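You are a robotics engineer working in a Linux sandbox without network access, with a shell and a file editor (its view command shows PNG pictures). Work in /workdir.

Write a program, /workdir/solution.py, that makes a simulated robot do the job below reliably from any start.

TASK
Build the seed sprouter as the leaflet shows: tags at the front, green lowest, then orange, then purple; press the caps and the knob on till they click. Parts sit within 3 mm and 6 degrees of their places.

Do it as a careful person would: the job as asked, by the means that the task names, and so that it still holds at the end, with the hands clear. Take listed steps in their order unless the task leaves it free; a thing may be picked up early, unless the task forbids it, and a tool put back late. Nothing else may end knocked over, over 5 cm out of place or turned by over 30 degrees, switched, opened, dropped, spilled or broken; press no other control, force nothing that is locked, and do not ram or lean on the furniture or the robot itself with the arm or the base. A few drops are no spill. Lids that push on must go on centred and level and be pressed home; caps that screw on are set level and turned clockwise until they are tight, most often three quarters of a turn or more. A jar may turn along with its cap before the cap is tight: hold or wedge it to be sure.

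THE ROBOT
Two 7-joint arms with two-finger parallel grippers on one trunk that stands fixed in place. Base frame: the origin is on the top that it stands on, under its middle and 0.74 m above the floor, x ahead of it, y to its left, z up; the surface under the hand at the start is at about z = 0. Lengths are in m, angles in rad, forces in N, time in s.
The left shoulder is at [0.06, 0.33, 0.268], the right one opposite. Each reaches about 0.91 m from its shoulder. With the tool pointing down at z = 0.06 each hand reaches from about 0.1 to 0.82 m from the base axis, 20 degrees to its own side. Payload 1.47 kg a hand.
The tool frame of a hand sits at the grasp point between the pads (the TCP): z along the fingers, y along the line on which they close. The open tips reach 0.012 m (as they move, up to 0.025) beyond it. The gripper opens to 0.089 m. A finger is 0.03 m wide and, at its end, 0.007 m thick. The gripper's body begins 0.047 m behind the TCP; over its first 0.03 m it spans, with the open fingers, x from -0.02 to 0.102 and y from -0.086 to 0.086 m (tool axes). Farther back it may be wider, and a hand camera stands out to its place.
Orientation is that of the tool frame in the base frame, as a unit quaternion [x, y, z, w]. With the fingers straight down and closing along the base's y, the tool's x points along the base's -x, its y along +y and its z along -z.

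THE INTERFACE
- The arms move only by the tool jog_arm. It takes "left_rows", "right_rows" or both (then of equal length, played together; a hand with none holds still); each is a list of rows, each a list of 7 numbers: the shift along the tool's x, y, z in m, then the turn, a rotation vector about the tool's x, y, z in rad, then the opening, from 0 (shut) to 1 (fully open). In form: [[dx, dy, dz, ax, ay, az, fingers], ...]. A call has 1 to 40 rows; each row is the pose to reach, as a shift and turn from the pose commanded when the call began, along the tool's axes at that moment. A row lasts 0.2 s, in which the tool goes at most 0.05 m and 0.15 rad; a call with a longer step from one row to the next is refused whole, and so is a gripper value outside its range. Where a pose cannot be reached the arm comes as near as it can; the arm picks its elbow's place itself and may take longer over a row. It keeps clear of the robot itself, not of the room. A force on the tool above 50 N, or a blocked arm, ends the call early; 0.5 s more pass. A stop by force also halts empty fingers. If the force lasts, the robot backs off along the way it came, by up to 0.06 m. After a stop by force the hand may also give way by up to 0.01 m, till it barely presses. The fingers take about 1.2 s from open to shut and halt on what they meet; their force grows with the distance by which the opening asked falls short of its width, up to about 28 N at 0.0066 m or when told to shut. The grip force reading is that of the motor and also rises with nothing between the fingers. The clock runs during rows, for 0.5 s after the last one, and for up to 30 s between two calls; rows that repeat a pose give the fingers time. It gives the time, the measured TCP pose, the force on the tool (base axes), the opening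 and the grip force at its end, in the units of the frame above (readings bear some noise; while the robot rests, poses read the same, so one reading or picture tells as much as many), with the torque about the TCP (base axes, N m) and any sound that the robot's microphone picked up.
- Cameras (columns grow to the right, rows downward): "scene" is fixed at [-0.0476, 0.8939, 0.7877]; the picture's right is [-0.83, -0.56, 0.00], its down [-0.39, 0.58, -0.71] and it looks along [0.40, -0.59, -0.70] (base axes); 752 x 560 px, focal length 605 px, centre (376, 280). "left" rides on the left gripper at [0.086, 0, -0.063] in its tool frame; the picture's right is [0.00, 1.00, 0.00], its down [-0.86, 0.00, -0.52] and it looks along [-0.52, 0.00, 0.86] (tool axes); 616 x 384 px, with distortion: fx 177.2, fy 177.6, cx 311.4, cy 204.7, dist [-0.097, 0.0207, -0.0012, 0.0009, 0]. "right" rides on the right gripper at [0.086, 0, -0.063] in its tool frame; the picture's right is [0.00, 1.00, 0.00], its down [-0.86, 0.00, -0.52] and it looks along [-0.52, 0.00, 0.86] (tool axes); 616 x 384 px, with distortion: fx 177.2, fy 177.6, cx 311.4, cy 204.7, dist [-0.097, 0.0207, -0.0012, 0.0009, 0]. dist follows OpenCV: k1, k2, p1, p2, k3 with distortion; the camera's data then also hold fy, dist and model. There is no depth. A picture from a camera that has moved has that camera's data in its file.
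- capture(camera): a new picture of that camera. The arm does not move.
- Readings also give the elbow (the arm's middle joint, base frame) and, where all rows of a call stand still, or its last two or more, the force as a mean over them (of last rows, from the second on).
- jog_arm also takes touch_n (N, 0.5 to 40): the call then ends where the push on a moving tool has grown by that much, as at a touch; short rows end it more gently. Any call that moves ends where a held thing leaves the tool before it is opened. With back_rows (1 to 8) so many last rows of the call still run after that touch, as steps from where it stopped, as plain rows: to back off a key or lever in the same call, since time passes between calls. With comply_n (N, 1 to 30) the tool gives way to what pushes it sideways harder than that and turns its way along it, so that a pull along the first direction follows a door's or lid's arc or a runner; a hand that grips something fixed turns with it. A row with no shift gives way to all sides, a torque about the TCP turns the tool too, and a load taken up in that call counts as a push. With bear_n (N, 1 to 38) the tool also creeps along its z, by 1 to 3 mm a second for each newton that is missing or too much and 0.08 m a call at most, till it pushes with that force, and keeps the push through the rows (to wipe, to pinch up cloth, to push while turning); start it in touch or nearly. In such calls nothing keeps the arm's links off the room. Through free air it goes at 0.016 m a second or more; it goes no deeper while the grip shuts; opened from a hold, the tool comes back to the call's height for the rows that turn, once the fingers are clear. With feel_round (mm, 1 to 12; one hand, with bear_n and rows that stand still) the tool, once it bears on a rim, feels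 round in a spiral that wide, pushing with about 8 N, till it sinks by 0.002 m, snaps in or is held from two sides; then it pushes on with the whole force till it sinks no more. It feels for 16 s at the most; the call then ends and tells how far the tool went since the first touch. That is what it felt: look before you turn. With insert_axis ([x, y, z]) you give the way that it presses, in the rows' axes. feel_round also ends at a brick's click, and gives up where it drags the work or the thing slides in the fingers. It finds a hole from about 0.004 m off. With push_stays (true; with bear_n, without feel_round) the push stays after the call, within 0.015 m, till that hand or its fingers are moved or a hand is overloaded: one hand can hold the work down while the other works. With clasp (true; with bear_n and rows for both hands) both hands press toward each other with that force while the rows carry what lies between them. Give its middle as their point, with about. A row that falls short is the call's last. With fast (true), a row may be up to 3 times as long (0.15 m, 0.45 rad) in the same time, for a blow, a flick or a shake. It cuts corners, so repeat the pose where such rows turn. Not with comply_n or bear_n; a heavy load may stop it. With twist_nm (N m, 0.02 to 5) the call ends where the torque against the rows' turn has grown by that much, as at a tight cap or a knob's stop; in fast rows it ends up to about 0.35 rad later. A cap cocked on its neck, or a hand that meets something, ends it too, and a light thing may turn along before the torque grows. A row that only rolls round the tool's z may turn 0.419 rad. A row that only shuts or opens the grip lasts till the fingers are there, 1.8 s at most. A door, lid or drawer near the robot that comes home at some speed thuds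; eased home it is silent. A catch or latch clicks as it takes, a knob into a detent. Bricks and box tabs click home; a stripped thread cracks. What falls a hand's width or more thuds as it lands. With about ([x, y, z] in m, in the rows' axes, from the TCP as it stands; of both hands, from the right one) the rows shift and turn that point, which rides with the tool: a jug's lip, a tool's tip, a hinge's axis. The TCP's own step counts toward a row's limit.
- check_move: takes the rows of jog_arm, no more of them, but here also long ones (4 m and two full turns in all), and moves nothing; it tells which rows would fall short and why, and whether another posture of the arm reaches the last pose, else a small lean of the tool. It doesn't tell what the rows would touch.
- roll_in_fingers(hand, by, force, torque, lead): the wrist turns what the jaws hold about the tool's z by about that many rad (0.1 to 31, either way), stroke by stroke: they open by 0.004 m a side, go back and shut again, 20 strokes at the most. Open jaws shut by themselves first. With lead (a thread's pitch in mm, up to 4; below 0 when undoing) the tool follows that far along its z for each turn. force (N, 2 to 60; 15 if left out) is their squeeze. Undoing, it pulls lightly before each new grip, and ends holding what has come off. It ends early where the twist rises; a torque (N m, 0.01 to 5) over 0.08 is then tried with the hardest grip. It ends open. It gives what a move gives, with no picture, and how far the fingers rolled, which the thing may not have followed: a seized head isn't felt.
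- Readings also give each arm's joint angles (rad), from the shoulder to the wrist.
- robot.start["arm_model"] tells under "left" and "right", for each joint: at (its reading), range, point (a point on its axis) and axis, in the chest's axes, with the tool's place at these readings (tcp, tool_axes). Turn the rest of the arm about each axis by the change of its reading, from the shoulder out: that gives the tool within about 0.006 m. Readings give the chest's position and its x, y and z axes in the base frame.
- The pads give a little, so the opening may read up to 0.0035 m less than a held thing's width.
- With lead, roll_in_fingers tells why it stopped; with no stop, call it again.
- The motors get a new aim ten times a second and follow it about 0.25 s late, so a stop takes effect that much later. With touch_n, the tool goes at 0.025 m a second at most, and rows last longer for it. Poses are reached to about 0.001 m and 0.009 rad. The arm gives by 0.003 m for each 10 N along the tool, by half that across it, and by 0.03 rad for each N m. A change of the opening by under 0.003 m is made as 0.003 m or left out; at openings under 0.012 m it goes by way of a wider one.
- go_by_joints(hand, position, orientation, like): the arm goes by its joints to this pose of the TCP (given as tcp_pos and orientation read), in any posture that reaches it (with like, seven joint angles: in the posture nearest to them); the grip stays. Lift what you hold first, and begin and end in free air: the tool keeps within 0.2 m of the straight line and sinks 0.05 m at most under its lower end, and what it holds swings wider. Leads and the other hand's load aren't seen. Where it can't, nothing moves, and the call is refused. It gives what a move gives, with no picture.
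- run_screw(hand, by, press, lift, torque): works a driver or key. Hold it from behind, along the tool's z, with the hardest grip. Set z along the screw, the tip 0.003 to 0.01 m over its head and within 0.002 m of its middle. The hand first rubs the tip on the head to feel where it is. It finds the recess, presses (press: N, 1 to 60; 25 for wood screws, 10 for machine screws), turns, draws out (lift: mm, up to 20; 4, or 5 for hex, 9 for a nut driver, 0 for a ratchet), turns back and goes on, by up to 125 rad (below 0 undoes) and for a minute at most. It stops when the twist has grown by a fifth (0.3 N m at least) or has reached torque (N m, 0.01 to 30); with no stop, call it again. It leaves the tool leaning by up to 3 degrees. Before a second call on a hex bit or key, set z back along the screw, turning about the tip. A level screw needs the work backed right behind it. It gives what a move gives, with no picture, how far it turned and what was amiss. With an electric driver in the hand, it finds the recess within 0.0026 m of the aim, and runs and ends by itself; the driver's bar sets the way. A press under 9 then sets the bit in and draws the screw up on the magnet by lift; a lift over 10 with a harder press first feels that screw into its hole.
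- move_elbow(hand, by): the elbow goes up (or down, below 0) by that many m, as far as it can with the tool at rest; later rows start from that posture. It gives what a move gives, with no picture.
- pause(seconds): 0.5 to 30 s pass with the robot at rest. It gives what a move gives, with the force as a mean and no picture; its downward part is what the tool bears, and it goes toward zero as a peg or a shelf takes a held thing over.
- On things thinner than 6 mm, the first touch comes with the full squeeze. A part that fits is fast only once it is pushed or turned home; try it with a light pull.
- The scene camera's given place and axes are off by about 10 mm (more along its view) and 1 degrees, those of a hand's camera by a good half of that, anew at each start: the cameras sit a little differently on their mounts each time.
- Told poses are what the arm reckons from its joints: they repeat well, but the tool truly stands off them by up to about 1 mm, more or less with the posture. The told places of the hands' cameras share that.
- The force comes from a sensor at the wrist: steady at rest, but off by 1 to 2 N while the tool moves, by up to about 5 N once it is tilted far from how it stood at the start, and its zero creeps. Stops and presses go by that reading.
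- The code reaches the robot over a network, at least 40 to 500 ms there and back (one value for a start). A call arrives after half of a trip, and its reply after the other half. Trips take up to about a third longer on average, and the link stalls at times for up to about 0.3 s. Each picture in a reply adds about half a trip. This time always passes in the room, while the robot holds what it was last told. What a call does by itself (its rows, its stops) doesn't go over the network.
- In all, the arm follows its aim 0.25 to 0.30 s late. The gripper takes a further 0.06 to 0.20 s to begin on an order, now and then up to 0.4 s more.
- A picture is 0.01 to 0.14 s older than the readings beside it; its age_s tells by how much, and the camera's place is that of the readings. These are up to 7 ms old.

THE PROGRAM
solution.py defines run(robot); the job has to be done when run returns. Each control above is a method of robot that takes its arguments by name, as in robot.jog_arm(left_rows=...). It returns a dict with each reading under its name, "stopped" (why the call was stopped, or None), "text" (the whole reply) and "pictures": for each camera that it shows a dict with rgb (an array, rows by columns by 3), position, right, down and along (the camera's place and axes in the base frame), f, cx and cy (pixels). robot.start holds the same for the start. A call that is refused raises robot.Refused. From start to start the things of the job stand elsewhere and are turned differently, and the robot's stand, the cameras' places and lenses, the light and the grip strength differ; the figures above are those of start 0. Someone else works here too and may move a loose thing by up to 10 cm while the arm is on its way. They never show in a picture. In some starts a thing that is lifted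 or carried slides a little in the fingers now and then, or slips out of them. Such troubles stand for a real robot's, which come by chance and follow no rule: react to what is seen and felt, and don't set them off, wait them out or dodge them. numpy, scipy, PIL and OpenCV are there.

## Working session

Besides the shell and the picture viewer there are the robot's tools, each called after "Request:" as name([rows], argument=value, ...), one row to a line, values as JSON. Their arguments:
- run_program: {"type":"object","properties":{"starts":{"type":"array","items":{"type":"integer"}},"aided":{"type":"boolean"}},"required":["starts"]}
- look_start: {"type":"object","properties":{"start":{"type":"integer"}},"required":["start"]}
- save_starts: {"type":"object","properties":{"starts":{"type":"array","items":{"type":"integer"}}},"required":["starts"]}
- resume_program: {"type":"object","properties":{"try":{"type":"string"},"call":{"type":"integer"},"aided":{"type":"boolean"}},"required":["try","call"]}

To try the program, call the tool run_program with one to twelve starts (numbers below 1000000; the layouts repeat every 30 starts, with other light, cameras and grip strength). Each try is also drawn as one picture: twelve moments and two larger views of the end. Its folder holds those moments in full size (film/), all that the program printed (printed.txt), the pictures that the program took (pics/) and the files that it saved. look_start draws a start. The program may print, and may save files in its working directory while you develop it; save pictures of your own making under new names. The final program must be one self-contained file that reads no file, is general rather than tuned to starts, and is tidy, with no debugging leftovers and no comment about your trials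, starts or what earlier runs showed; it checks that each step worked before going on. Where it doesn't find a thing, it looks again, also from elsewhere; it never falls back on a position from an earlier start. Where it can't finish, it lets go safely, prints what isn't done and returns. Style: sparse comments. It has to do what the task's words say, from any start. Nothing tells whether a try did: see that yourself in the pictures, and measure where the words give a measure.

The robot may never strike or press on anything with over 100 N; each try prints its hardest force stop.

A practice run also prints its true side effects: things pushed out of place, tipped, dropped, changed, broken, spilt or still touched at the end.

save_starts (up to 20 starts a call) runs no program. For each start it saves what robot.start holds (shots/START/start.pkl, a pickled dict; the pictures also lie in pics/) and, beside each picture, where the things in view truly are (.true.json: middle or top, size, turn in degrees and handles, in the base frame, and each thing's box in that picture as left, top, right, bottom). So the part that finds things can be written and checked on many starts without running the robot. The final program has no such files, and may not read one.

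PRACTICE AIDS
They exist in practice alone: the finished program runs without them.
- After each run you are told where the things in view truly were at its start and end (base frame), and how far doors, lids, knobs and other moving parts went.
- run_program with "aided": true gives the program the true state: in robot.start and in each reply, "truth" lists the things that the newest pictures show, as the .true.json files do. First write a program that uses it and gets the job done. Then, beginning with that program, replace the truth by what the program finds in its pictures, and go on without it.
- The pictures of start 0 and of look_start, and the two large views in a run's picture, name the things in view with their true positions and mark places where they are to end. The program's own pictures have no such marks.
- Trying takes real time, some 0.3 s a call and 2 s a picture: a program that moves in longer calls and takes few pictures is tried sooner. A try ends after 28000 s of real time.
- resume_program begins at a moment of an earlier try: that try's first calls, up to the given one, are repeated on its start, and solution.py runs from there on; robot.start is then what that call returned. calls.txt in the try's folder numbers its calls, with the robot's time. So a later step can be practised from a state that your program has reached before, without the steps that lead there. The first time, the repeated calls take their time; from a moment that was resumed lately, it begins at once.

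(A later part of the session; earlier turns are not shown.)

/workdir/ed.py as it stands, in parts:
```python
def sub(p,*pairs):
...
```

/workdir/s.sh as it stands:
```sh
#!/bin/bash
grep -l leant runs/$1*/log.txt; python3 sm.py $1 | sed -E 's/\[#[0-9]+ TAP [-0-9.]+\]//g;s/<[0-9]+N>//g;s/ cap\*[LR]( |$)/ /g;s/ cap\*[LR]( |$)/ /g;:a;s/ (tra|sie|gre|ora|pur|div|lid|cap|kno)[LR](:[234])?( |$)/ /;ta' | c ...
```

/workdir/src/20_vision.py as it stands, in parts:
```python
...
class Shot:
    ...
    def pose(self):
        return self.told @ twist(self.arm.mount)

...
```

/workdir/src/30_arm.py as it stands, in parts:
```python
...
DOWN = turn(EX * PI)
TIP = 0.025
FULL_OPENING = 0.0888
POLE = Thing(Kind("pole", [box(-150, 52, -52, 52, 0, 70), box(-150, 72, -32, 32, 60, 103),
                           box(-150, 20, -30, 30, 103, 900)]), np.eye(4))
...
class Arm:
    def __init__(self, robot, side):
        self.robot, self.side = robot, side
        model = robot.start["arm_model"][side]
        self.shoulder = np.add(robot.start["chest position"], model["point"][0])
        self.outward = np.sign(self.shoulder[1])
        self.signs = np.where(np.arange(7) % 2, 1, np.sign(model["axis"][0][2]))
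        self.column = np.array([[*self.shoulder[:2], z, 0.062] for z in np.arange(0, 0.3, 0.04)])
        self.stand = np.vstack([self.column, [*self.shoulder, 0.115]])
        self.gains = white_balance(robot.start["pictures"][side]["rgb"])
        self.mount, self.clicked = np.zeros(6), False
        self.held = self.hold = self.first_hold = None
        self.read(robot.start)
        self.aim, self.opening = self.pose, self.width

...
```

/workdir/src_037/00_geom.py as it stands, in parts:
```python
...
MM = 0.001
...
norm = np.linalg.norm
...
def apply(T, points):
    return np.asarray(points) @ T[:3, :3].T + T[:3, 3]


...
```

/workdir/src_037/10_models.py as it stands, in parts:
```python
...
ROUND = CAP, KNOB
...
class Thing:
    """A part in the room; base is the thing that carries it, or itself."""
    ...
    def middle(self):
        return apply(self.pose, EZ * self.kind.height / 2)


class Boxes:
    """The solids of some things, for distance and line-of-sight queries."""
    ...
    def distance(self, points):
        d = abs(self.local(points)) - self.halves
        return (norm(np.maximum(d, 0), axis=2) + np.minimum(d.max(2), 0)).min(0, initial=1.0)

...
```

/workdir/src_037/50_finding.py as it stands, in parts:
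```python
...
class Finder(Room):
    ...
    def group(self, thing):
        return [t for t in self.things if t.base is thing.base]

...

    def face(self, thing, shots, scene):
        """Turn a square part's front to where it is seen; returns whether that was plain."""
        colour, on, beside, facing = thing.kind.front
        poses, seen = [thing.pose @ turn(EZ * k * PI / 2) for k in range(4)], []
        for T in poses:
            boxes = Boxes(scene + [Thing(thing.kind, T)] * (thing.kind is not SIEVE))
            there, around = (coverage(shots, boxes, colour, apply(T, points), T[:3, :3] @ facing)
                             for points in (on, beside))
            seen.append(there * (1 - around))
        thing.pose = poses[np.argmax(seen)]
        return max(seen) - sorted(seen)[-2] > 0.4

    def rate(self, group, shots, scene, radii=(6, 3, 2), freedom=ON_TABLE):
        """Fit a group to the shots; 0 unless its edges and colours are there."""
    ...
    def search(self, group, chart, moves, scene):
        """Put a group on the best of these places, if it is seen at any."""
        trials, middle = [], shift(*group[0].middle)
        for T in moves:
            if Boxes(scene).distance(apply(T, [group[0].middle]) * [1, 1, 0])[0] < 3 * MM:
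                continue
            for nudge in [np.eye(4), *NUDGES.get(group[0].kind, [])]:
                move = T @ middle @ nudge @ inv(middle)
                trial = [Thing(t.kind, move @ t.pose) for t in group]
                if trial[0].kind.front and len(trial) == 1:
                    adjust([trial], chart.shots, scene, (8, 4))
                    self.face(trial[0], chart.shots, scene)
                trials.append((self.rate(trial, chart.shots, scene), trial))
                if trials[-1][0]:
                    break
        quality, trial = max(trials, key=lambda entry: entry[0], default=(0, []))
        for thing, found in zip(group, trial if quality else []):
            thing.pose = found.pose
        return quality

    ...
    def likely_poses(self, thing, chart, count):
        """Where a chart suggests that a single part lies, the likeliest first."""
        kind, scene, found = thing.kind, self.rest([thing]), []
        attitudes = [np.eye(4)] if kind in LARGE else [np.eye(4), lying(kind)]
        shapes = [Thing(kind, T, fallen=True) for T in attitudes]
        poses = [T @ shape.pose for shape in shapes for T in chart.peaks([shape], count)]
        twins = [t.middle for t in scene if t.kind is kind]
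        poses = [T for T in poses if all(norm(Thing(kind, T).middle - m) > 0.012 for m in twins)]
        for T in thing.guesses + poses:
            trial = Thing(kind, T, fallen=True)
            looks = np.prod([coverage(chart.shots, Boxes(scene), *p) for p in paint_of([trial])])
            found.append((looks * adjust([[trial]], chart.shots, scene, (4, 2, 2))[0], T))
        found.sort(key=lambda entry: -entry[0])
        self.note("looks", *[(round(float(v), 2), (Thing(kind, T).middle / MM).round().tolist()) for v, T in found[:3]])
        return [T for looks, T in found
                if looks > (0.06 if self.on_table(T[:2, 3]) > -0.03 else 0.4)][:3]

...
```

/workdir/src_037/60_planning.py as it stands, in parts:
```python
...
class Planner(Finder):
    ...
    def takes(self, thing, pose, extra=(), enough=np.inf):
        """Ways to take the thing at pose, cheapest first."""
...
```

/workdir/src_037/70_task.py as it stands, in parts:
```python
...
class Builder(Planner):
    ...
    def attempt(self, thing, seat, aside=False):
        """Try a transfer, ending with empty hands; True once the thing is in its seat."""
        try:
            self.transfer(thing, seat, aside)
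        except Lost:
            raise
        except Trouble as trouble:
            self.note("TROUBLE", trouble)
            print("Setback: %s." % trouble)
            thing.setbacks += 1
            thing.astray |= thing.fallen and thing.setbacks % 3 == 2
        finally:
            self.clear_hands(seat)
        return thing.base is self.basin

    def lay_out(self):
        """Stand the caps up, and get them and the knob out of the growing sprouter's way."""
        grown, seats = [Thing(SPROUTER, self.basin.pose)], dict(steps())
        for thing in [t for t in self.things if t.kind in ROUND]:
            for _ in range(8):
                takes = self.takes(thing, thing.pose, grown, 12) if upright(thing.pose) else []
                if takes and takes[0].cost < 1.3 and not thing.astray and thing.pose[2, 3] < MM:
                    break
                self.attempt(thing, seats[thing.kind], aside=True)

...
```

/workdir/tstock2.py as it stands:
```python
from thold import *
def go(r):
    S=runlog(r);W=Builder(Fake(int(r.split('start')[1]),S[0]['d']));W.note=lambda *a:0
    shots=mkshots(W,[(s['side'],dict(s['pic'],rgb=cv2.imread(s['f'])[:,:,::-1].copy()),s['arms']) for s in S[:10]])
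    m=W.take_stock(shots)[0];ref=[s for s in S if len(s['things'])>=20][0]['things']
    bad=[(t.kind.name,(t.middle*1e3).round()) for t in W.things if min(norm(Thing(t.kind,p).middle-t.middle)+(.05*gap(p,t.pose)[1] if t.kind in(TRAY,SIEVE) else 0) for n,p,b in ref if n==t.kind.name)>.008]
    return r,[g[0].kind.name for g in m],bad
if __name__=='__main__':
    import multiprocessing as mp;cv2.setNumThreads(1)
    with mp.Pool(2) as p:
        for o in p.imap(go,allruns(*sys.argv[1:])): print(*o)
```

```bash
cd /workdir && python3 - <<'E'
from ed import sub
sub('src/50_finding.py','''    def face(self, thing, shots, scene):''','''    def off_columns(self, point):
        return all(norm((point - arm.shoulder)[:2]) > COLUMN + 5 * MM for arm in self.arms)

    def vacant(self, point, scene):
        return self.off_columns(point) and Boxes(scene).distance([point * [1, 1, 0]])[0] > 3 * MM

    def face(self, thing, shots, scene):''',
'''            if Boxes(scene).distance(apply(T, [group[0].middle]) * [1, 1, 0])[0] < 3 * MM:
''','''            if not self.vacant(apply(T, group[0].middle), scene):
''',
'''                trials.append((self.rate(trial, chart.shots, scene), trial))
                if trials[-1][0]:
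                    break
''','''                quality = self.rate(trial, chart.shots, scene)
                if quality and self.vacant(trial[0].middle, scene):
                    trials.append((quality, trial))
                    break
''',
'''        twins = [t.middle''','''        poses = [T for T in poses if self.off_columns(Thing(kind, T).middle)]
        twins = [t.middle''')
sub('src/30_arm.py','''[*self.shoulder[:2], z, 0.062] for z in np.arange(0, 0.3, 0.04)])''','''[*self.shoulder[:2], z, COLUMN] for z in np.arange(0, 0.3, 0.04)])''',
'''TIP = 0.025
''','''TIP = 0.025
COLUMN = 0.062
''')
sub('src/70_task.py','''            thing.astray |= thing.fallen and thing.setbacks % 3 == 2
''','''            thing.astray |= (thing.fallen or thing.kind in ROUND) and thing.setbacks % 3 == 2
''',
'''                if takes and takes[0].cost < 1.3 and not thing.astray and thing.pose[2, 3] < MM:
                    break
''','''                handy = takes and takes[0].cost < 1.3
                if (handy or thing.setbacks > 2) and not thing.astray and thing.middle[2] < 0.013:
                    break
''')
E
awk 'length>100 && !/self.note/' src/*.py; ./build.sh dev_log.py; time python3 tstock2.py 037
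```

```text
037_start134 [] []
037_start135 [] []
037_start136 [] []
037_start137 [] []
037_start138 [] []
037_start139 [] []
037_start140 [] [('knob', array([ 397., -158.,   12.]))]
037_start141 [] []
037_start142 [] []
037_start143 [] []
037_start144 [] []
037_start145 [] [('cap', array([207., 129.,   7.]))]
real	2m10.273s
user	4m6.640s
sys	0m8.173s
```

Request:
run_program(starts=[140,141,146,147,148,149,150,151,152,153,154,155], aided=true)

```text
start 140: the program ran to its end; ended at 1519 s after 647 calls; force stops 0; side effects: none; picture: runs/038_start140/film.png
truly, at the start (base frame, m): sprouter basin middle [0.41, -0.05, 0.023], turned -90.0 degrees; sprouting tray middle [0.236, 0.116, 0.021], turned -109.0 degrees; seed sieve middle [0.162, -0.186, 0.014], turned -61.0 degrees; sieve divider middle [0.52, -0.438, 0.017], turned -88.0 degrees; mung tag middle [0.596, -0.348, 0.019], turned -88.0 degrees; sprouting tray middle [0.489, 0.121, 0.021], turned -89.0 degrees; seed sieve middle [0.506, -0.197, 0.014], turned -93.0 degrees; sieve divider middle [0.559, -0.436, 0.017], turned -88.0 degrees; lentil tag middle [0.516, -0.351, 0.019], turned -88.0 degrees; seed sieve middle [0.312, -0.311, 0.014], turned -75.0 degrees; sieve divider middle [0.599, -0.435, 0.017], turned -88.0 degrees; radish tag middle [0.556, -0.349, 0.019], turned -88.0 degrees; sprouting tray middle [0.347, 0.337, 0.021], turned -20.0 degrees; sprouter lid middle [0.511, 0.27, 0.013], turned 93.0 degrees; siphon cap middle [0.284, -0.034, 0.008], turned 117.0 degrees; siphon cap middle [0.331, -0.155, 0.008], turned -142.0 degrees
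truly, at the end (base frame, m): sprouter basin middle [0.41, -0.05, 0.023], turned -90.0 degrees; sprouting tray middle [0.398, -0.05, 0.095], turned -90.0 degrees; seed sieve middle [0.411, -0.051, 0.127], turned -90.0 degrees; mung tag middle [0.333, -0.05, 0.064], turned -90.0 degrees; sprouting tray middle [0.398, -0.05, 0.06], turned -90.0 degrees; seed sieve middle [0.41, -0.05, 0.057], turned -90.0 degrees; lentil tag middle [0.333, -0.05, 0.099], turned -90.0 degrees; seed sieve middle [0.411, -0.05, 0.092], turned -90.0 degrees; radish tag middle [0.332, -0.051, 0.134], turned -90.0 degrees; sprouting tray middle [0.398, -0.051, 0.13], turned -90.0 degrees; sprouter lid middle [0.41, -0.051, 0.157], turned 0.0 degrees; siphon cap middle [0.436, -0.077, 0.126], turned 113.0 degrees; lid knob middle [0.41, -0.051, 0.167], turned -57.0 degrees; slotted parts board middle [0.56, -0.412, 0.007], turned -88.0 degrees
Setback: the tray left the fingers.
Setback: the divider left the fingers.
Setback: the fingers missed the divider.
The sprouter is built.

start 141: the program ran to its end; ended at 1725 s after 681 calls; force stops 0; side effects: none; picture: runs/038_start141/film.png
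truly, at the start (base frame, m): sprouter basin middle [0.367, 0.143, 0.023], turned -91.0 degrees; sprouting tray middle [0.327, 0.296, 0.021], turned -88.0 degrees; seed sieve middle [0.197, 0.107, 0.014], turned -58.0 degrees; sieve divider middle [0.457, -0.274, 0.017], turned -75.0 degrees; mung tag middle [0.511, -0.169, 0.019], turned -75.0 degrees; sprouting tray middle [0.507, 0.352, 0.021], turned -4.0 degrees; seed sieve middle [0.5, -0.038, 0.014], turned -166.0 degrees; sieve divider middle [0.495, -0.263, 0.017], turned -75.0 degrees; lentil tag middle [0.434, -0.19, 0.019], turned -75.0 degrees; seed sieve middle [0.302, -0.089, 0.014], turned -83.0 degrees; sieve divider middle [0.534, -0.253, 0.017], turned -75.0 degrees; radish tag middle [0.472, -0.179, 0.019], turned -75.0 degrees; sprouting tray middle [0.266, 0.5, 0.021], turned -66.0 degrees; sprouter lid middle [0.486, 0.55, 0.013], turned 165.0 degrees; siphon cap middle [0.273, -0.003, 0.008], turned -167.0 degrees; siphon cap middle [0.149, 0.308, 0.008], turned 89.0 degrees
truly, at the end (base frame, m): sprouter basin middle [0.367, 0.143, 0.023], turned -91.0 degrees; sprouting tray middle [0.355, 0.143, 0.06], turned -91.0 degrees; seed sieve middle [0.368, 0.143, 0.057], turned -91.0 degrees; mung tag middle [0.289, 0.144, 0.064], turned -91.0 degrees; sprouting tray middle [0.354, 0.143, 0.095], turned -91.0 degrees; seed sieve middle [0.367, 0.143, 0.092], turned -91.0 degrees; lentil tag middle [0.289, 0.145, 0.099], turned -91.0 degrees; seed sieve middle [0.367, 0.144, 0.127], turned -91.0 degrees; sieve divider middle [0.366, 0.143, 0.13], turned 89.0 degrees; radish tag middle [0.288, 0.145, 0.134], turned 89.0 degrees; sprouting tray middle [0.354, 0.144, 0.13], turned -91.0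 degrees; sprouter lid middle [0.366, 0.144, 0.157], turned 89.0 degrees; siphon cap middle [0.392, 0.116, 0.092], turned 134.0 degrees; siphon cap middle [0.392, 0.117, 0.126], turned 157.0 degrees; siphon cap middle [0.393, 0.116, 0.056], turned 21.0 degrees; lid knob middle [0.366, 0.144, 0.167], turned 55.0 degrees
Setback: no way to take the cap.
Setback: no way to take the cap.
Setback: no way to take the cap.
The sprouter is built.

start 146: the program ran to its end; ended at 1219 s after 566 calls; force stops 0; side effects: none; picture: runs/038_start146/film.png
truly, at the start (base frame, m): sprouter basin middle [0.41, 0.05, 0.023], turned -90.0 degrees; sprouting tray middle [0.266, 0.237, 0.021], turned 0.0 degrees; seed sieve middle [0.32, -0.128, 0.014], turned -104.0 degrees; sieve divider middle [0.496, -0.34, 0.017], turned -101.0 degrees; mung tag middle [0.591, -0.27, 0.019], turned -101.0 degrees; sprouting tray middle [0.443, 0.227, 0.021], turned -79.0 degrees; seed sieve middle [0.467, -0.115, 0.014], turned -82.0 degrees; sieve divider middle [0.535, -0.347, 0.017], turned -101.0 degrees; lentil tag middle [0.513, -0.254, 0.019], turned -101.0 degrees; seed sieve middle [0.366, -0.27, 0.014], turned -70.0 degrees; sieve divider middle [0.575, -0.355, 0.017], turned -101.0 degrees; radish tag middle [0.552, -0.262, 0.019], turned -101.0 degrees; sprouting tray middle [0.215, 0.456, 0.021], turned 92.0 degrees; sprouter lid middle [0.621, 0.4, 0.013], turned 123.0 degrees; siphon cap middle [0.247, 0.139, 0.008], turned -11.0 degrees; siphon cap middle [0.297, -0.028, 0.008], turned 120.0 degrees
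truly, at the end (base frame, m): sprouter basin middle [0.41, 0.05, 0.023], turned -90.0 degrees; sprouting tray middle [0.398, 0.049, 0.095], turned -90.0 degrees; seed sieve middle [0.41, 0.05, 0.092], turned -90.0 degrees; mung tag middle [0.332, 0.05, 0.064], turned 90.0 degrees; sprouting tray middle [0.398, 0.05, 0.06], turned -90.0 degrees; seed sieve middle [0.411, 0.05, 0.057], turned -90.0 degrees; lentil tag middle [0.333, 0.049, 0.099], turned 90.0 degrees; seed sieve middle [0.411, 0.05, 0.127], turned -90.0 degrees; sieve divider middle [0.411, 0.05, 0.13], turned 90.0 degrees; radish tag middle [0.333, 0.048, 0.134], turned 90.0 degrees; sprouting tray middle [0.398, 0.049, 0.13], turned -90.0 degrees; sprouter lid middle [0.41, 0.049, 0.157], turned 90.0 degrees; siphon cap middle [0.437, 0.023, 0.126], turned -128.0 degrees; siphon cap middle [0.437, 0.023, 0.091], turned 160.0 degrees; lid knob middle [0.41, 0.049, 0.167], turned -37.0 degrees; slotted parts board middle [0.54, -0.323, 0.007], turned -101.0 degrees
Setback: the fingers missed the cap.
The sprouter is built.

start 147: the program ran to its end; ended at 1050 s after 520 calls; force stops 0; side effects: none; picture: runs/038_start147/film.png
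truly, at the start (base frame, m): sprouter basin middle [0.391, 0.037, 0.023], turned -85.0 degrees; sprouting tray middle [0.306, 0.222, 0.021], turned -89.0 degrees; seed sieve middle [0.315, -0.115, 0.014], turned -90.0 degrees; sieve divider middle [0.395, -0.348, 0.017], turned -104.0 degrees; mung tag middle [0.494, -0.283, 0.019], turned -104.0 degrees; sprouting tray middle [0.486, 0.258, 0.021], turned -98.0 degrees; seed sieve middle [0.455, -0.128, 0.014], turned -82.0 degrees; sieve divider middle [0.434, -0.358, 0.017], turned -104.0 degrees; lentil tag middle [0.417, -0.264, 0.019], turned -104.0 degrees; seed sieve middle [0.152, -0.062, 0.014], turned 173.0 degrees; sieve divider middle [0.473, -0.368, 0.017], turned -104.0 degrees; radish tag middle [0.456, -0.274, 0.019], turned -104.0 degrees; sprouting tray middle [0.236, 0.464, 0.021], turned 68.0 degrees; sprouter lid middle [0.443, 0.414, 0.013], turned -163.0 degrees; siphon cap middle [0.326, -0.231, 0.008], turned 114.0 degrees; siphon cap middle [0.106, 0.119, 0.008], turned -45.0 degrees
truly, at the end (base frame, m): sprouter basin middle [0.391, 0.037, 0.023], turned -85.0 degrees; sprouting tray middle [0.379, 0.036, 0.06], turned -85.0 degrees; seed sieve middle [0.392, 0.038, 0.057], turned -85.0 degrees; mung tag middle [0.314, 0.031, 0.064], turned 95.0 degrees; sprouting tray middle [0.379, 0.036, 0.095], turned -85.0 degrees; seed sieve middle [0.392, 0.037, 0.092], turned -85.0 degrees; lentil tag middle [0.314, 0.031, 0.099], turned 95.0 degrees; seed sieve middle [0.392, 0.037, 0.127], turned -85.0 degrees; radish tag middle [0.314, 0.03, 0.134], turned -85.0 degrees; sprouting tray middle [0.379, 0.036, 0.13], turned -85.0 degrees; sprouter lid middle [0.392, 0.037, 0.157],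 turned -175.0 degrees; siphon cap middle [0.42, 0.013, 0.126], turned -177.0 degrees; lid knob middle [0.392, 0.037, 0.167], turned -131.0 degrees; slotted parts board middle [0.441, -0.334, 0.007], turned -104.0 degrees
The sprouter is built.

start 148: the program ran to its end; ended at 1358 s after 586 calls; force stops 0; side effects: none; picture: runs/038_start148/film.png
truly, at the start (base frame, m): sprouter basin middle [0.417, 0.254, 0.023], turned -93.0 degrees; sprouting tray middle [0.258, 0.408, 0.021], turned 89.0 degrees; seed sieve middle [0.315, 0.085, 0.014], turned -90.0 degrees; sieve divider middle [0.42, -0.078, 0.017], turned -107.0 degrees; mung tag middle [0.522, -0.019, 0.019], turned -107.0 degrees; sprouting tray middle [0.481, 0.462, 0.021], turned -96.0 degrees; seed sieve middle [0.478, 0.104, 0.014], turned 86.0 degrees; sieve divider middle [0.458, -0.09, 0.017], turned -107.0 degrees; lentil tag middle [0.446, 0.005, 0.019], turned -107.0 degrees; seed sieve middle [0.269, -0.094, 0.014], turned -74.0 degrees; sieve divider middle [0.497, -0.102, 0.017], turned -107.0 degrees; radish tag middle [0.484, -0.007, 0.019], turned -107.0 degrees; sprouting tray middle [0.218, 0.612, 0.021], turned -150.0 degrees; sprouter lid middle [0.397, 0.654, 0.013], turned 157.0 degrees; siphon cap middle [0.195, 0.295, 0.008], turned 58.0 degrees; siphon cap middle [0.195, 0.13, 0.008], turned 14.0 degrees
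truly, at the end (base frame, m): sprouter basin middle [0.417, 0.254, 0.023], turned -93.0 degrees; sprouting tray middle [0.405, 0.255, 0.095], turned -93.0 degrees; seed sieve middle [0.417, 0.254, 0.092], turned -93.0 degrees; mung tag middle [0.339, 0.258, 0.064], turned -93.0 degrees; sprouting tray middle [0.405, 0.255, 0.06], turned -93.0 degrees; seed sieve middle [0.418, 0.254, 0.057], turned -93.0 degrees; sieve divider middle [0.417, 0.254, 0.095], turned -93.0 degrees; lentil tag middle [0.339, 0.258, 0.099], turned -93.0 degrees; seed sieve middle [0.417, 0.254, 0.127], turned -93.0 degrees; sieve divider middle [0.417, 0.254, 0.13], turned -93.0 degrees; radish tag middle [0.339, 0.259, 0.134], turned -93.0 degrees; sprouting tray middle [0.404, 0.255, 0.13], turned -93.0 degrees; sprouter lid middle [0.416, 0.254, 0.157], turned 87.0 degrees; siphon cap middle [0.442, 0.227, 0.056], turned -171.0 degrees; siphon cap middle [0.442, 0.227, 0.091], turned 157.0 degrees; lid knob middle [0.416, 0.254, 0.167], turned 150.0 degrees
The sprouter is built.

start 149: the program ran to its end; ended at 1690 s after 745 calls; force stops 0; side effects: none; picture: runs/038_start149/film.png
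truly, at the start (base frame, m): sprouter basin middle [0.5, -0.06, 0.023], turned 180.0 degrees; sprouting tray middle [0.641, 0.132, 0.021], turned -165.0 degrees; seed sieve middle [0.369, 0.191, 0.014], turned 55.0 degrees; sieve divider middle [0.169, -0.064, 0.017], turned 173.0 degrees; mung tag middle [0.246, -0.153, 0.019], turned 173.0 degrees; sprouting tray middle [0.711, -0.07, 0.021], turned -154.0 degrees; seed sieve middle [0.171, -0.245, 0.014], turned 86.0 degrees; sieve divider middle [0.165, -0.103, 0.017], turned 173.0 degrees; lentil tag middle [0.256, -0.074, 0.019], turned 173.0 degrees; seed sieve middle [0.182, 0.047, 0.014], turned -157.0 degrees; sieve divider middle [0.16, -0.143, 0.017], turned 173.0 degrees; radish tag middle [0.251, -0.114, 0.019], turned 173.0 degrees; sprouting tray middle [0.83, 0.153, 0.021], turned 92.0 degrees; sprouter lid middle [0.872, -0.161, 0.013], turned 1.0 degrees; siphon cap middle [0.355, 0.011, 0.008], turned -107.0 degrees; siphon cap middle [0.443, -0.168, 0.008], turned -164.0 degrees
truly, at the end (base frame, m): sprouter basin middle [0.5, -0.06, 0.023], turned 180.0 degrees; sprouting tray middle [0.501, -0.047, 0.095], turned 180.0 degrees; seed sieve middle [0.501, -0.06, 0.057], turned 180.0 degrees; mung tag middle [0.501, 0.018, 0.064], turned 0.0 degrees; sprouting tray middle [0.5, -0.047, 0.06], turned 180.0 degrees; seed sieve middle [0.502, -0.058, 0.127], turned 180.0 degrees; lentil tag middle [0.501, 0.019, 0.099], turned 0.0 degrees; seed sieve middle [0.501, -0.06, 0.092], turned 180.0 degrees; radish tag middle [0.502, 0.019, 0.134], turned 0.0 degrees; sprouting tray middle [0.501, -0.046, 0.13], turned 180.0 degrees; sprouter lid middle [0.502, -0.058, 0.157], turned 90.0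 degrees; siphon cap middle [0.475, -0.085, 0.126], turned -147.0 degrees; lid knob middle [0.502, -0.058, 0.167], turned 148.0 degrees; leaflet middle [0.519, -0.339, 0.133], turned 178.0 degrees; leaflet middle [0.52, -0.692, 0.133], turned 0.0 degrees
Setback: the tray is not where it was.
Setback: the tray left the fingers.
Setback: the sieve cannot be lined up.
Setback: the purple tag left the fingers.
Setback: the purple tag left the fingers.
The sprouter is built.

start 150: the program ran to its end; ended at 1214 s after 526 calls; force stops 0; side effects: none; picture: runs/038_start150/film.png
truly, at the start (base frame, m): sprouter basin middle [0.382, 0.185, 0.023], turned -173.0 degrees; sprouting tray middle [0.248, 0.37, 0.021], turned -93.0 degrees; seed sieve middle [0.26, 0.033, 0.014], turned -96.0 degrees; sieve divider middle [0.386, -0.23, 0.017], turned -72.0 degrees; mung tag middle [0.434, -0.122, 0.019], turned -72.0 degrees; sprouting tray middle [0.417, 0.385, 0.021], turned -180.0 degrees; seed sieve middle [0.425, 0.017, 0.014], turned -96.0 degrees; sieve divider middle [0.424, -0.217, 0.017], turned -72.0 degrees; lentil tag middle [0.359, -0.147, 0.019], turned -72.0 degrees; seed sieve middle [0.197, -0.127, 0.014], turned -104.0 degrees; sieve divider middle [0.462, -0.205, 0.017], turned -72.0 degrees; radish tag middle [0.397, -0.135, 0.019], turned -72.0 degrees; sprouting tray middle [0.233, 0.563, 0.021], turned -90.0 degrees; sprouter lid middle [0.42, 0.595, 0.013], turned 66.0 degrees; siphon cap middle [0.236, 0.219, 0.008], turned -57.0 degrees; siphon cap middle [0.218, 0.152, 0.008], turned 169.0 degrees
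truly, at the end (base frame, m): sprouter basin middle [0.382, 0.185, 0.023], turned -173.0 degrees; sprouting tray middle [0.381, 0.197, 0.095], turned -173.0 degrees; seed sieve middle [0.383, 0.185, 0.092], turned -173.0 degrees; sieve divider middle [0.382, 0.184, 0.13], turned 7.0 degrees; mung tag middle [0.373, 0.262, 0.064], turned 7.0 degrees; sprouting tray middle [0.381, 0.197, 0.06], turned -173.0 degrees; seed sieve middle [0.383, 0.185, 0.057], turned -173.0 degrees; lentil tag middle [0.374, 0.262, 0.099], turned 7.0 degrees; seed sieve middle [0.382, 0.184, 0.127], turned -173.0 degrees; radish tag middle [0.373, 0.261, 0.134], turned 7.0 degrees; sprouting tray middle [0.381, 0.196, 0.13], turned -173.0 degrees; sprouter lid middle [0.382, 0.184, 0.157], turned -173.0 degrees; siphon cap middle [0.36, 0.155, 0.126], turned -134.0 degrees; siphon cap middle [0.36, 0.155, 0.091], turned 128.0 degrees; lid knob middle [0.382, 0.184, 0.167], turned 61.0 degrees; leaflet middle [0.597, 0.23, 0.133], turned -91.0 degrees
The sprouter is built.

start 151: the program ran to its end; ended at 1364 s after 601 calls; force stops 0; side effects: none; picture: runs/038_start151/film.png
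truly, at the start (base frame, m): sprouter basin middle [0.393, 0.078, 0.023], turned -90.0 degrees; sprouting tray middle [0.296, 0.258, 0.021], turned 173.0 degrees; seed sieve middle [0.342, -0.078, 0.014], turned -107.0 degrees; sieve divider middle [0.359, -0.372, 0.017], turned -56.0 degrees; mung tag middle [0.378, -0.256, 0.019], turned -56.0 degrees; sprouting tray middle [0.475, 0.246, 0.021], turned -100.0 degrees; seed sieve middle [0.585, -0.251, 0.014], turned 115.0 degrees; sieve divider middle [0.393, -0.35, 0.017], turned -56.0 degrees; lentil tag middle [0.311, -0.3, 0.019], turned -56.0 degrees; seed sieve middle [0.499, -0.085, 0.014], turned -87.0 degrees; sieve divider middle [0.426, -0.328, 0.017], turned -56.0 degrees; radish tag middle [0.344, -0.278, 0.019], turned -56.0 degrees; sprouting tray middle [0.203, 0.432, 0.021], turned -94.0 degrees; sprouter lid middle [0.656, 0.403, 0.013], turned 121.0 degrees; siphon cap middle [0.121, -0.104, 0.008], turned -148.0 degrees; siphon cap middle [0.271, 0.044, 0.008], turned 102.0 degrees
truly, at the end (base frame, m): sprouter basin middle [0.393, 0.078, 0.023], turned -90.0 degrees; sprouting tray middle [0.381, 0.079, 0.095], turned -90.0 degrees; seed sieve middle [0.393, 0.078, 0.057], turned -90.0 degrees; mung tag middle [0.314, 0.078, 0.064], turned -90.0 degrees; sprouting tray middle [0.38, 0.078, 0.06], turned -90.0 degrees; seed sieve middle [0.393, 0.079, 0.127], turned -90.0 degrees; lentil tag middle [0.315, 0.078, 0.099], turned 90.0 degrees; seed sieve middle [0.394, 0.079, 0.092], turned -90.0 degrees; radish tag middle [0.315, 0.078, 0.134], turned -90.0 degrees; sprouting tray middle [0.381, 0.078, 0.13], turned -90.0 degrees; sprouter lid middle [0.393, 0.078, 0.157], turned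 90.0 degrees; siphon cap middle [0.419, 0.053, 0.091], turned -37.0 degrees; siphon cap middle [0.419, 0.053, 0.126], turned 80.0 degrees; lid knob middle [0.393, 0.078, 0.167], turned 58.0 degrees; slotted parts board middle [0.378, -0.33, 0.007], turned -56.0 degrees
Setback: the cap left the fingers.
Setback: the cap left the fingers.
The sprouter is built.

start 152: the program ran to its end; ended at 1259 s after 511 calls; force stops 0; side effects: none; picture: runs/038_start152/film.png
truly, at the start (base frame, m): sprouter basin middle [0.405, 0.162, 0.023], turned 7.0 degrees; sprouting tray middle [0.313, 0.325, 0.021], turned -90.0 degrees; seed sieve middle [0.188, 0.062, 0.014], turned 20.0 degrees; sieve divider middle [0.56, -0.216, 0.017], turned -91.0 degrees; mung tag middle [0.642, -0.131, 0.019], turned -91.0 degrees; sprouting tray middle [0.488, 0.325, 0.021], turned -90.0 degrees; seed sieve middle [0.449, -0.08, 0.014], turned 114.0 degrees; sieve divider middle [0.6, -0.217, 0.017], turned -91.0 degrees; lentil tag middle [0.562, -0.129, 0.019], turned -91.0 degrees; seed sieve middle [0.258, -0.148, 0.014], turned -80.0 degrees; sieve divider middle [0.64, -0.218, 0.017], turned -91.0 degrees; radish tag middle [0.602, -0.13, 0.019], turned -91.0 degrees; sprouting tray middle [0.309, 0.505, 0.021], turned 144.0 degrees; sprouter lid middle [0.566, 0.49, 0.013], turned -115.0 degrees; siphon cap middle [0.498, 0.025, 0.008], turned 8.0 degrees; siphon cap middle [0.213, -0.044, 0.008], turned 18.0 degrees
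truly, at the end (base frame, m): sprouter basin middle [0.405, 0.162, 0.023], turned 7.0 degrees; sprouting tray middle [0.407, 0.15, 0.06], turned 7.0 degrees; seed sieve middle [0.405, 0.163, 0.057], turned 7.0 degrees; sieve divider middle [0.406, 0.162, 0.06], turned 7.0 degrees; mung tag middle [0.415, 0.085, 0.064], turned 7.0 degrees; sprouting tray middle [0.407, 0.149, 0.095], turned 7.0 degrees; seed sieve middle [0.405, 0.162, 0.092], turned 7.0 degrees; sieve divider middle [0.405, 0.163, 0.095], turned -173.0 degrees; lentil tag middle [0.415, 0.084, 0.099], turned 7.0 degrees; seed sieve middle [0.406, 0.162, 0.127], turned 7.0 degrees; sieve divider middle [0.405, 0.162, 0.13], turned -173.0 degrees; radish tag middle [0.415, 0.084, 0.134], turned 7.0 degrees; sprouting tray middle [0.407, 0.149, 0.13], turned 7.0 degrees; sprouter lid middle [0.406, 0.161, 0.157], turned -173.0 degrees; siphon cap middle [0.429, 0.19, 0.126], turned -44.0 degrees; siphon cap middle [0.428, 0.191, 0.091], turned 157.0 degrees
Setback: the tray is not where it was.
The sprouter is built.

start 153: the program ran to its end; ended at 1229 s after 555 calls; force stops 0; side effects: none; picture: runs/038_start153/film.png
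truly, at the start (base frame, m): sprouter basin middle [0.369, 0.06, 0.023], turned -84.0 degrees; sprouting tray middle [0.324, 0.221, 0.021], turned -88.0 degrees; seed sieve middle [0.329, -0.123, 0.014], turned 68.0 degrees; sieve divider middle [0.544, -0.326, 0.017], turned -87.0 degrees; mung tag middle [0.62, -0.236, 0.019], turned -87.0 degrees; sprouting tray middle [0.495, 0.217, 0.021], turned -91.0 degrees; seed sieve middle [0.493, -0.136, 0.014], turned -91.0 degrees; sieve divider middle [0.584, -0.325, 0.017], turned -87.0 degrees; lentil tag middle [0.54, -0.24, 0.019], turned -87.0 degrees; seed sieve middle [0.423, -0.31, 0.014], turned -63.0 degrees; sieve divider middle [0.624, -0.323, 0.017], turned -87.0 degrees; radish tag middle [0.58, -0.238, 0.019], turned -87.0 degrees; sprouting tray middle [0.268, 0.389, 0.021], turned 26.0 degrees; sprouter lid middle [0.56, 0.429, 0.013], turned 82.0 degrees; siphon cap middle [0.513, 0.014, 0.008], turned -26.0 degrees; siphon cap middle [0.193, 0.032, 0.008], turned -178.0 degrees
truly, at the end (base frame, m): sprouter basin middle [0.369, 0.06, 0.023], turned -84.0 degrees; sprouting tray middle [0.358, 0.059, 0.06], turned -84.0 degrees; seed sieve middle [0.37, 0.061, 0.057], turned -84.0 degrees; mung tag middle [0.292, 0.052, 0.064], turned 96.0 degrees; sprouting tray middle [0.358, 0.058, 0.095], turned -84.0 degrees; seed sieve middle [0.37, 0.06, 0.092], turned -84.0 degrees; lentil tag middle [0.293, 0.052, 0.099], turned -84.0 degrees; seed sieve middle [0.372, 0.06, 0.127], turned -84.0 degrees; radish tag middle [0.293, 0.052, 0.134], turned 96.0 degrees; sprouting tray middle [0.359, 0.058, 0.13], turned -84.0 degrees; sprouter lid middle [0.371, 0.06, 0.157], turned -84.0 degrees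; siphon cap middle [0.399, 0.036, 0.126], turned 178.0 degrees; siphon cap middle [0.399, 0.036, 0.091], turned -142.0 degrees; siphon cap middle [0.398, 0.037, 0.056], turned 149.0 degrees; lid knob middle [0.371, 0.06, 0.167], turned -112.0 degrees; slotted parts board middle [0.583, -0.3, 0.007], turned -87.0 degrees
Setback: the divider left the fingers.
The sprouter is built.

start 154: the program ran to its end; ended at 1201 s after 519 calls; force stops 0; side effects: none; picture: runs/038_start154/film.png
truly, at the start (base frame, m): sprouter basin middle [0.348, -0.018, 0.023], turned -91.0 degrees; sprouting tray middle [0.126, 0.182, 0.021], turned -176.0 degrees; seed sieve middle [0.257, -0.168, 0.014], turned -91.0 degrees; sieve divider middle [0.483, -0.366, 0.017], turned -111.0 degrees; mung tag middle [0.589, -0.314, 0.019], turned -111.0 degrees; sprouting tray middle [0.384, 0.164, 0.021], turned -173.0 degrees; seed sieve middle [0.4, -0.182, 0.014], turned -88.0 degrees; sieve divider middle [0.52, -0.381, 0.017], turned -111.0 degrees; lentil tag middle [0.514, -0.285, 0.019], turned -111.0 degrees; seed sieve middle [0.248, -0.35, 0.014], turned -88.0 degrees; sieve divider middle [0.558, -0.395, 0.017], turned -111.0 degrees; radish tag middle [0.552, -0.3, 0.019], turned -111.0 degrees; sprouting tray middle [0.256, 0.387, 0.021], turned -68.0 degrees; sprouter lid middle [0.518, 0.398, 0.013], turned 83.0 degrees; siphon cap middle [0.117, -0.102, 0.008], turned -122.0 degrees; siphon cap middle [0.179, -0.04, 0.008], turned -81.0 degrees
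truly, at the end (base frame, m): sprouter basin middle [0.348, -0.018, 0.023], turned -91.0 degrees; sprouting tray middle [0.336, -0.017, 0.095], turned -92.0 degrees; seed sieve middle [0.349, -0.018, 0.092], turned -92.0 degrees; sieve divider middle [0.348, -0.017, 0.06], turned -91.0 degrees; mung tag middle [0.27, -0.016, 0.064], turned 89.0 degrees; sprouting tray middle [0.335, -0.017, 0.06], turned -91.0 degrees; seed sieve middle [0.348, -0.017, 0.057], turned -91.0 degrees; sieve divider middle [0.349, -0.018, 0.095], turned -92.0 degrees; lentil tag middle [0.27, -0.015, 0.099], turned 88.0 degrees; seed sieve middle [0.348, -0.018, 0.127], turned -91.0 degrees; sieve divider middle [0.348, -0.018, 0.13], turned -91.0 degrees; radish tag middle [0.27, -0.016, 0.134], turned 89.0 degrees; sprouting tray middle [0.335, -0.017, 0.13], turned -91.0 degrees; sprouter lid middle [0.347, -0.017, 0.157], turned -91.0 degrees; siphon cap middle [0.373, -0.044, 0.126], turned -146.0 degrees; lid knob middle [0.347, -0.017, 0.167], turned 178.0 degrees
Setback: the fingers missed the sieve.
The sprouter is built.

start 155: the program ran to its end; ended at 1499 s after 609 calls; force stops 0; side effects: none; picture: runs/038_start155/film.png
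truly, at the start (base frame, m): sprouter basin middle [0.424, 0.063, 0.023], turned -31.0 degrees; sprouting tray middle [0.41, 0.353, 0.021], turned -129.0 degrees; seed sieve middle [0.204, 0.061, 0.014], turned -136.0 degrees; sieve divider middle [0.253, -0.257, 0.017], turned -139.0 degrees; mung tag middle [0.371, -0.262, 0.019], turned -139.0 degrees; sprouting tray middle [0.515, 0.215, 0.021], turned -132.0 degrees; seed sieve middle [0.28, -0.092, 0.014], turned -132.0 degrees; sieve divider middle [0.279, -0.288, 0.017], turned -139.0 degrees; lentil tag middle [0.319, -0.201, 0.019], turned -139.0 degrees; seed sieve middle [0.117, -0.069, 0.014], turned -144.0 degrees; sieve divider middle [0.305, -0.318, 0.017], turned -139.0 degrees; radish tag middle [0.345, -0.231, 0.019], turned -139.0 degrees; sprouting tray middle [0.538, 0.456, 0.021], turned 40.0 degrees; sprouter lid middle [0.742, 0.256, 0.013], turned 37.0 degrees; siphon cap middle [0.18, 0.176, 0.008], turned -27.0 degrees; siphon cap middle [0.237, 0.193, 0.008], turned 126.0 degrees
truly, at the end (base frame, m): sprouter basin middle [0.424, 0.064, 0.023], turned -32.0 degrees; sprouting tray middle [0.418, 0.053, 0.095], turned -31.0 degrees; seed sieve middle [0.424, 0.064, 0.092], turned -31.0 degrees; sieve divider middle [0.424, 0.064, 0.06], turned 148.0 degrees; mung tag middle [0.384, -0.002, 0.064], turned -32.0 degrees; sprouting tray middle [0.418, 0.053, 0.06], turned -32.0 degrees; seed sieve middle [0.424, 0.064, 0.057], turned -32.0 degrees; sieve divider middle [0.424, 0.064, 0.095], turned 148.0 degrees; lentil tag middle [0.384, -0.003, 0.099], turned -32.0 degrees; seed sieve middle [0.424, 0.064, 0.127], turned -31.0 degrees; sieve divider middle [0.424, 0.064, 0.13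], turned 148.0 degrees; radish tag middle [0.383, -0.003, 0.134], turned 149.0 degrees; sprouting tray middle [0.417, 0.053, 0.13], turned -31.0 degrees; sprouter lid middle [0.423, 0.064, 0.157], turned -31.0 degrees; lid knob middle [0.423, 0.064, 0.167], turned 147.0 degrees; slotted parts board middle [0.298, -0.272, 0.007], turned -140.0 degrees
Setback: the tray does not go in.
Setback: the purple tag left the fingers.
The sprouter is built.
```

```bash
cd /workdir && ./s.sh 038; cat ends.py; python3 ends.py 038
```

```text
038_start140 labelTrue kno*R cap*R traL:7 sieR:3(2.3) divR(3.1) capR:8 traL[#406 tray left the fingers]^x[found z21 t0 e1 t0] divR<thud>[#517 divider left the fingers]^x[found z12 t85 e0 t94] div*R[moved #532 22 3.14] div*R[#540 fingers missed the divider]^x[found z12 t93 e1 t94] div*R t1519
038_start141 labelTrue cap*R^x[found z7 t90 e1 t90]^x[found z7 t90 e1 t90][#132 TROUBLE no way to take the cap]^x[found z7 t90 e1 t90]^x[found z7 t90 e1 t90][#152 TROUBLE no way to take the cap]^x[found z7 t90 e1 t90]^x[found z7 t90 e1 t90]^x[found z7 t90 e1 t90][#188 TROUBLE no way to take the cap] sieL:7 sieR^x[found z7 t90 e1 t90]^x[found z7 t90 e1 t90] knoL:6 t1725
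038_start146 labelTrue kno*L cap*L[#100 fingers missed the cap] cap*R^x[found z7 t90 e1 t90][moved #119 75 0.27] cap*R t1219
038_start147 labelTrue cap*L sieR{#160 0.76 -1 7 6}{#162 0.79 -1 7 13} traL{#381 0.73 -1 4 17}{#383 0.74 -1 4 15} t1050
038_start148 labelTrue kno*R cap*R^x[found z7 t90 e1 t90] cap*R divL:9 t1358
038_start149 labelTrue cap*L traR[#121 tray is not where it was] traR^x[found z21 t0 e1 t0][moved #139 72 0.01] traR[#148 tray left the fingers]^x[found z21 t0 e1 t0] capR:14 greL:12 sieL{#345 0.83 -1 4 3} oraR:2(-1.5) sieR{#452 0.64 1 7 -23}{#458 0.51 -7 10 -2}{#462 0.48 1 9 -37}{#466 0.53 -7 8 3}[#468 sieve cannot be lined up] sieL[moved #479 9 0.01] purR<thud>[#536 purple tag left the fingers]^x[found z1 t90 e1 t90] pur*L[moved #551 25 3.14] pur*L pur*L purL<thud>[#591 purple tag left the fingers]^x[found z1 t90 e1 t90] pur*R[moved #606 27 3.14] pur*R pur*L divL(4.4) lidR:9 t1690
038_start150 labelTrue cap*R knoL:3^x[found z12 t0]^x[found z12 t0] t1214
038_start151 labelTrue kno*L cap*L<thud>[#108 cap left the fingers]^x[found z11 t90 e0 t90] cap*L[#181 cap left the fingers]^x[found z7 t90 e296 t0] traL{#450 0.72 2 7 -15}{#452 0.73 2 7 -16} t1364
038_start152 labelTrue cap*R traL{#139 0.48 -1 0 3} traL[#330 tray is not where it was] traL^x[found z21 t0 e0 t0][moved #347 99 0.00] traL{#360 0.47 0 0 -9} knoR:3(1.5) t1259
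038_start153 labelTrue cap*L greR:5 divR[#246 divider left the fingers]^x[found z17 t0 e0 t0] divR:4(3.4) sieR{#411 0.78 -1 4 1} t1229
038_start154 labelTrue kno*R cap*L sieR[#171 fingers missed the sieve] sieL^x[found z14 t0 e0 t0][moved #194 64 0.01] t1201
038_start155 labelTrue cap*L traL:20(9.8){#136 0.58 1 4 37}{#151 0.59 0 4 38}[#180 tray does not go in] traL:9 purL[#497 purple tag left the fingers]^x[found z15 t90 e0 t90] pur*R t1498
import sys,glob,cv2,numpy as np
ims=[]
for d in sorted(glob.glob('runs/%s_*'%sys.argv[1])):
    im=cv2.imread(sorted(glob.glob(d+'/film/*.png'))[-1]);im=cv2.resize(im,(470,350),interpolation=cv2.INTER_AREA)
    cv2.putText(im,d.split('start')[1],(4,20),0,.7,(0,255,255),2);ims.append(im)
ims+=[ims[0]*0]*(-len(ims)%4)
cv2.imwrite('v/a.png',np.vstack([np.hstack(ims[i:i+4]) for i in range(0,len(ims),4)]))
```

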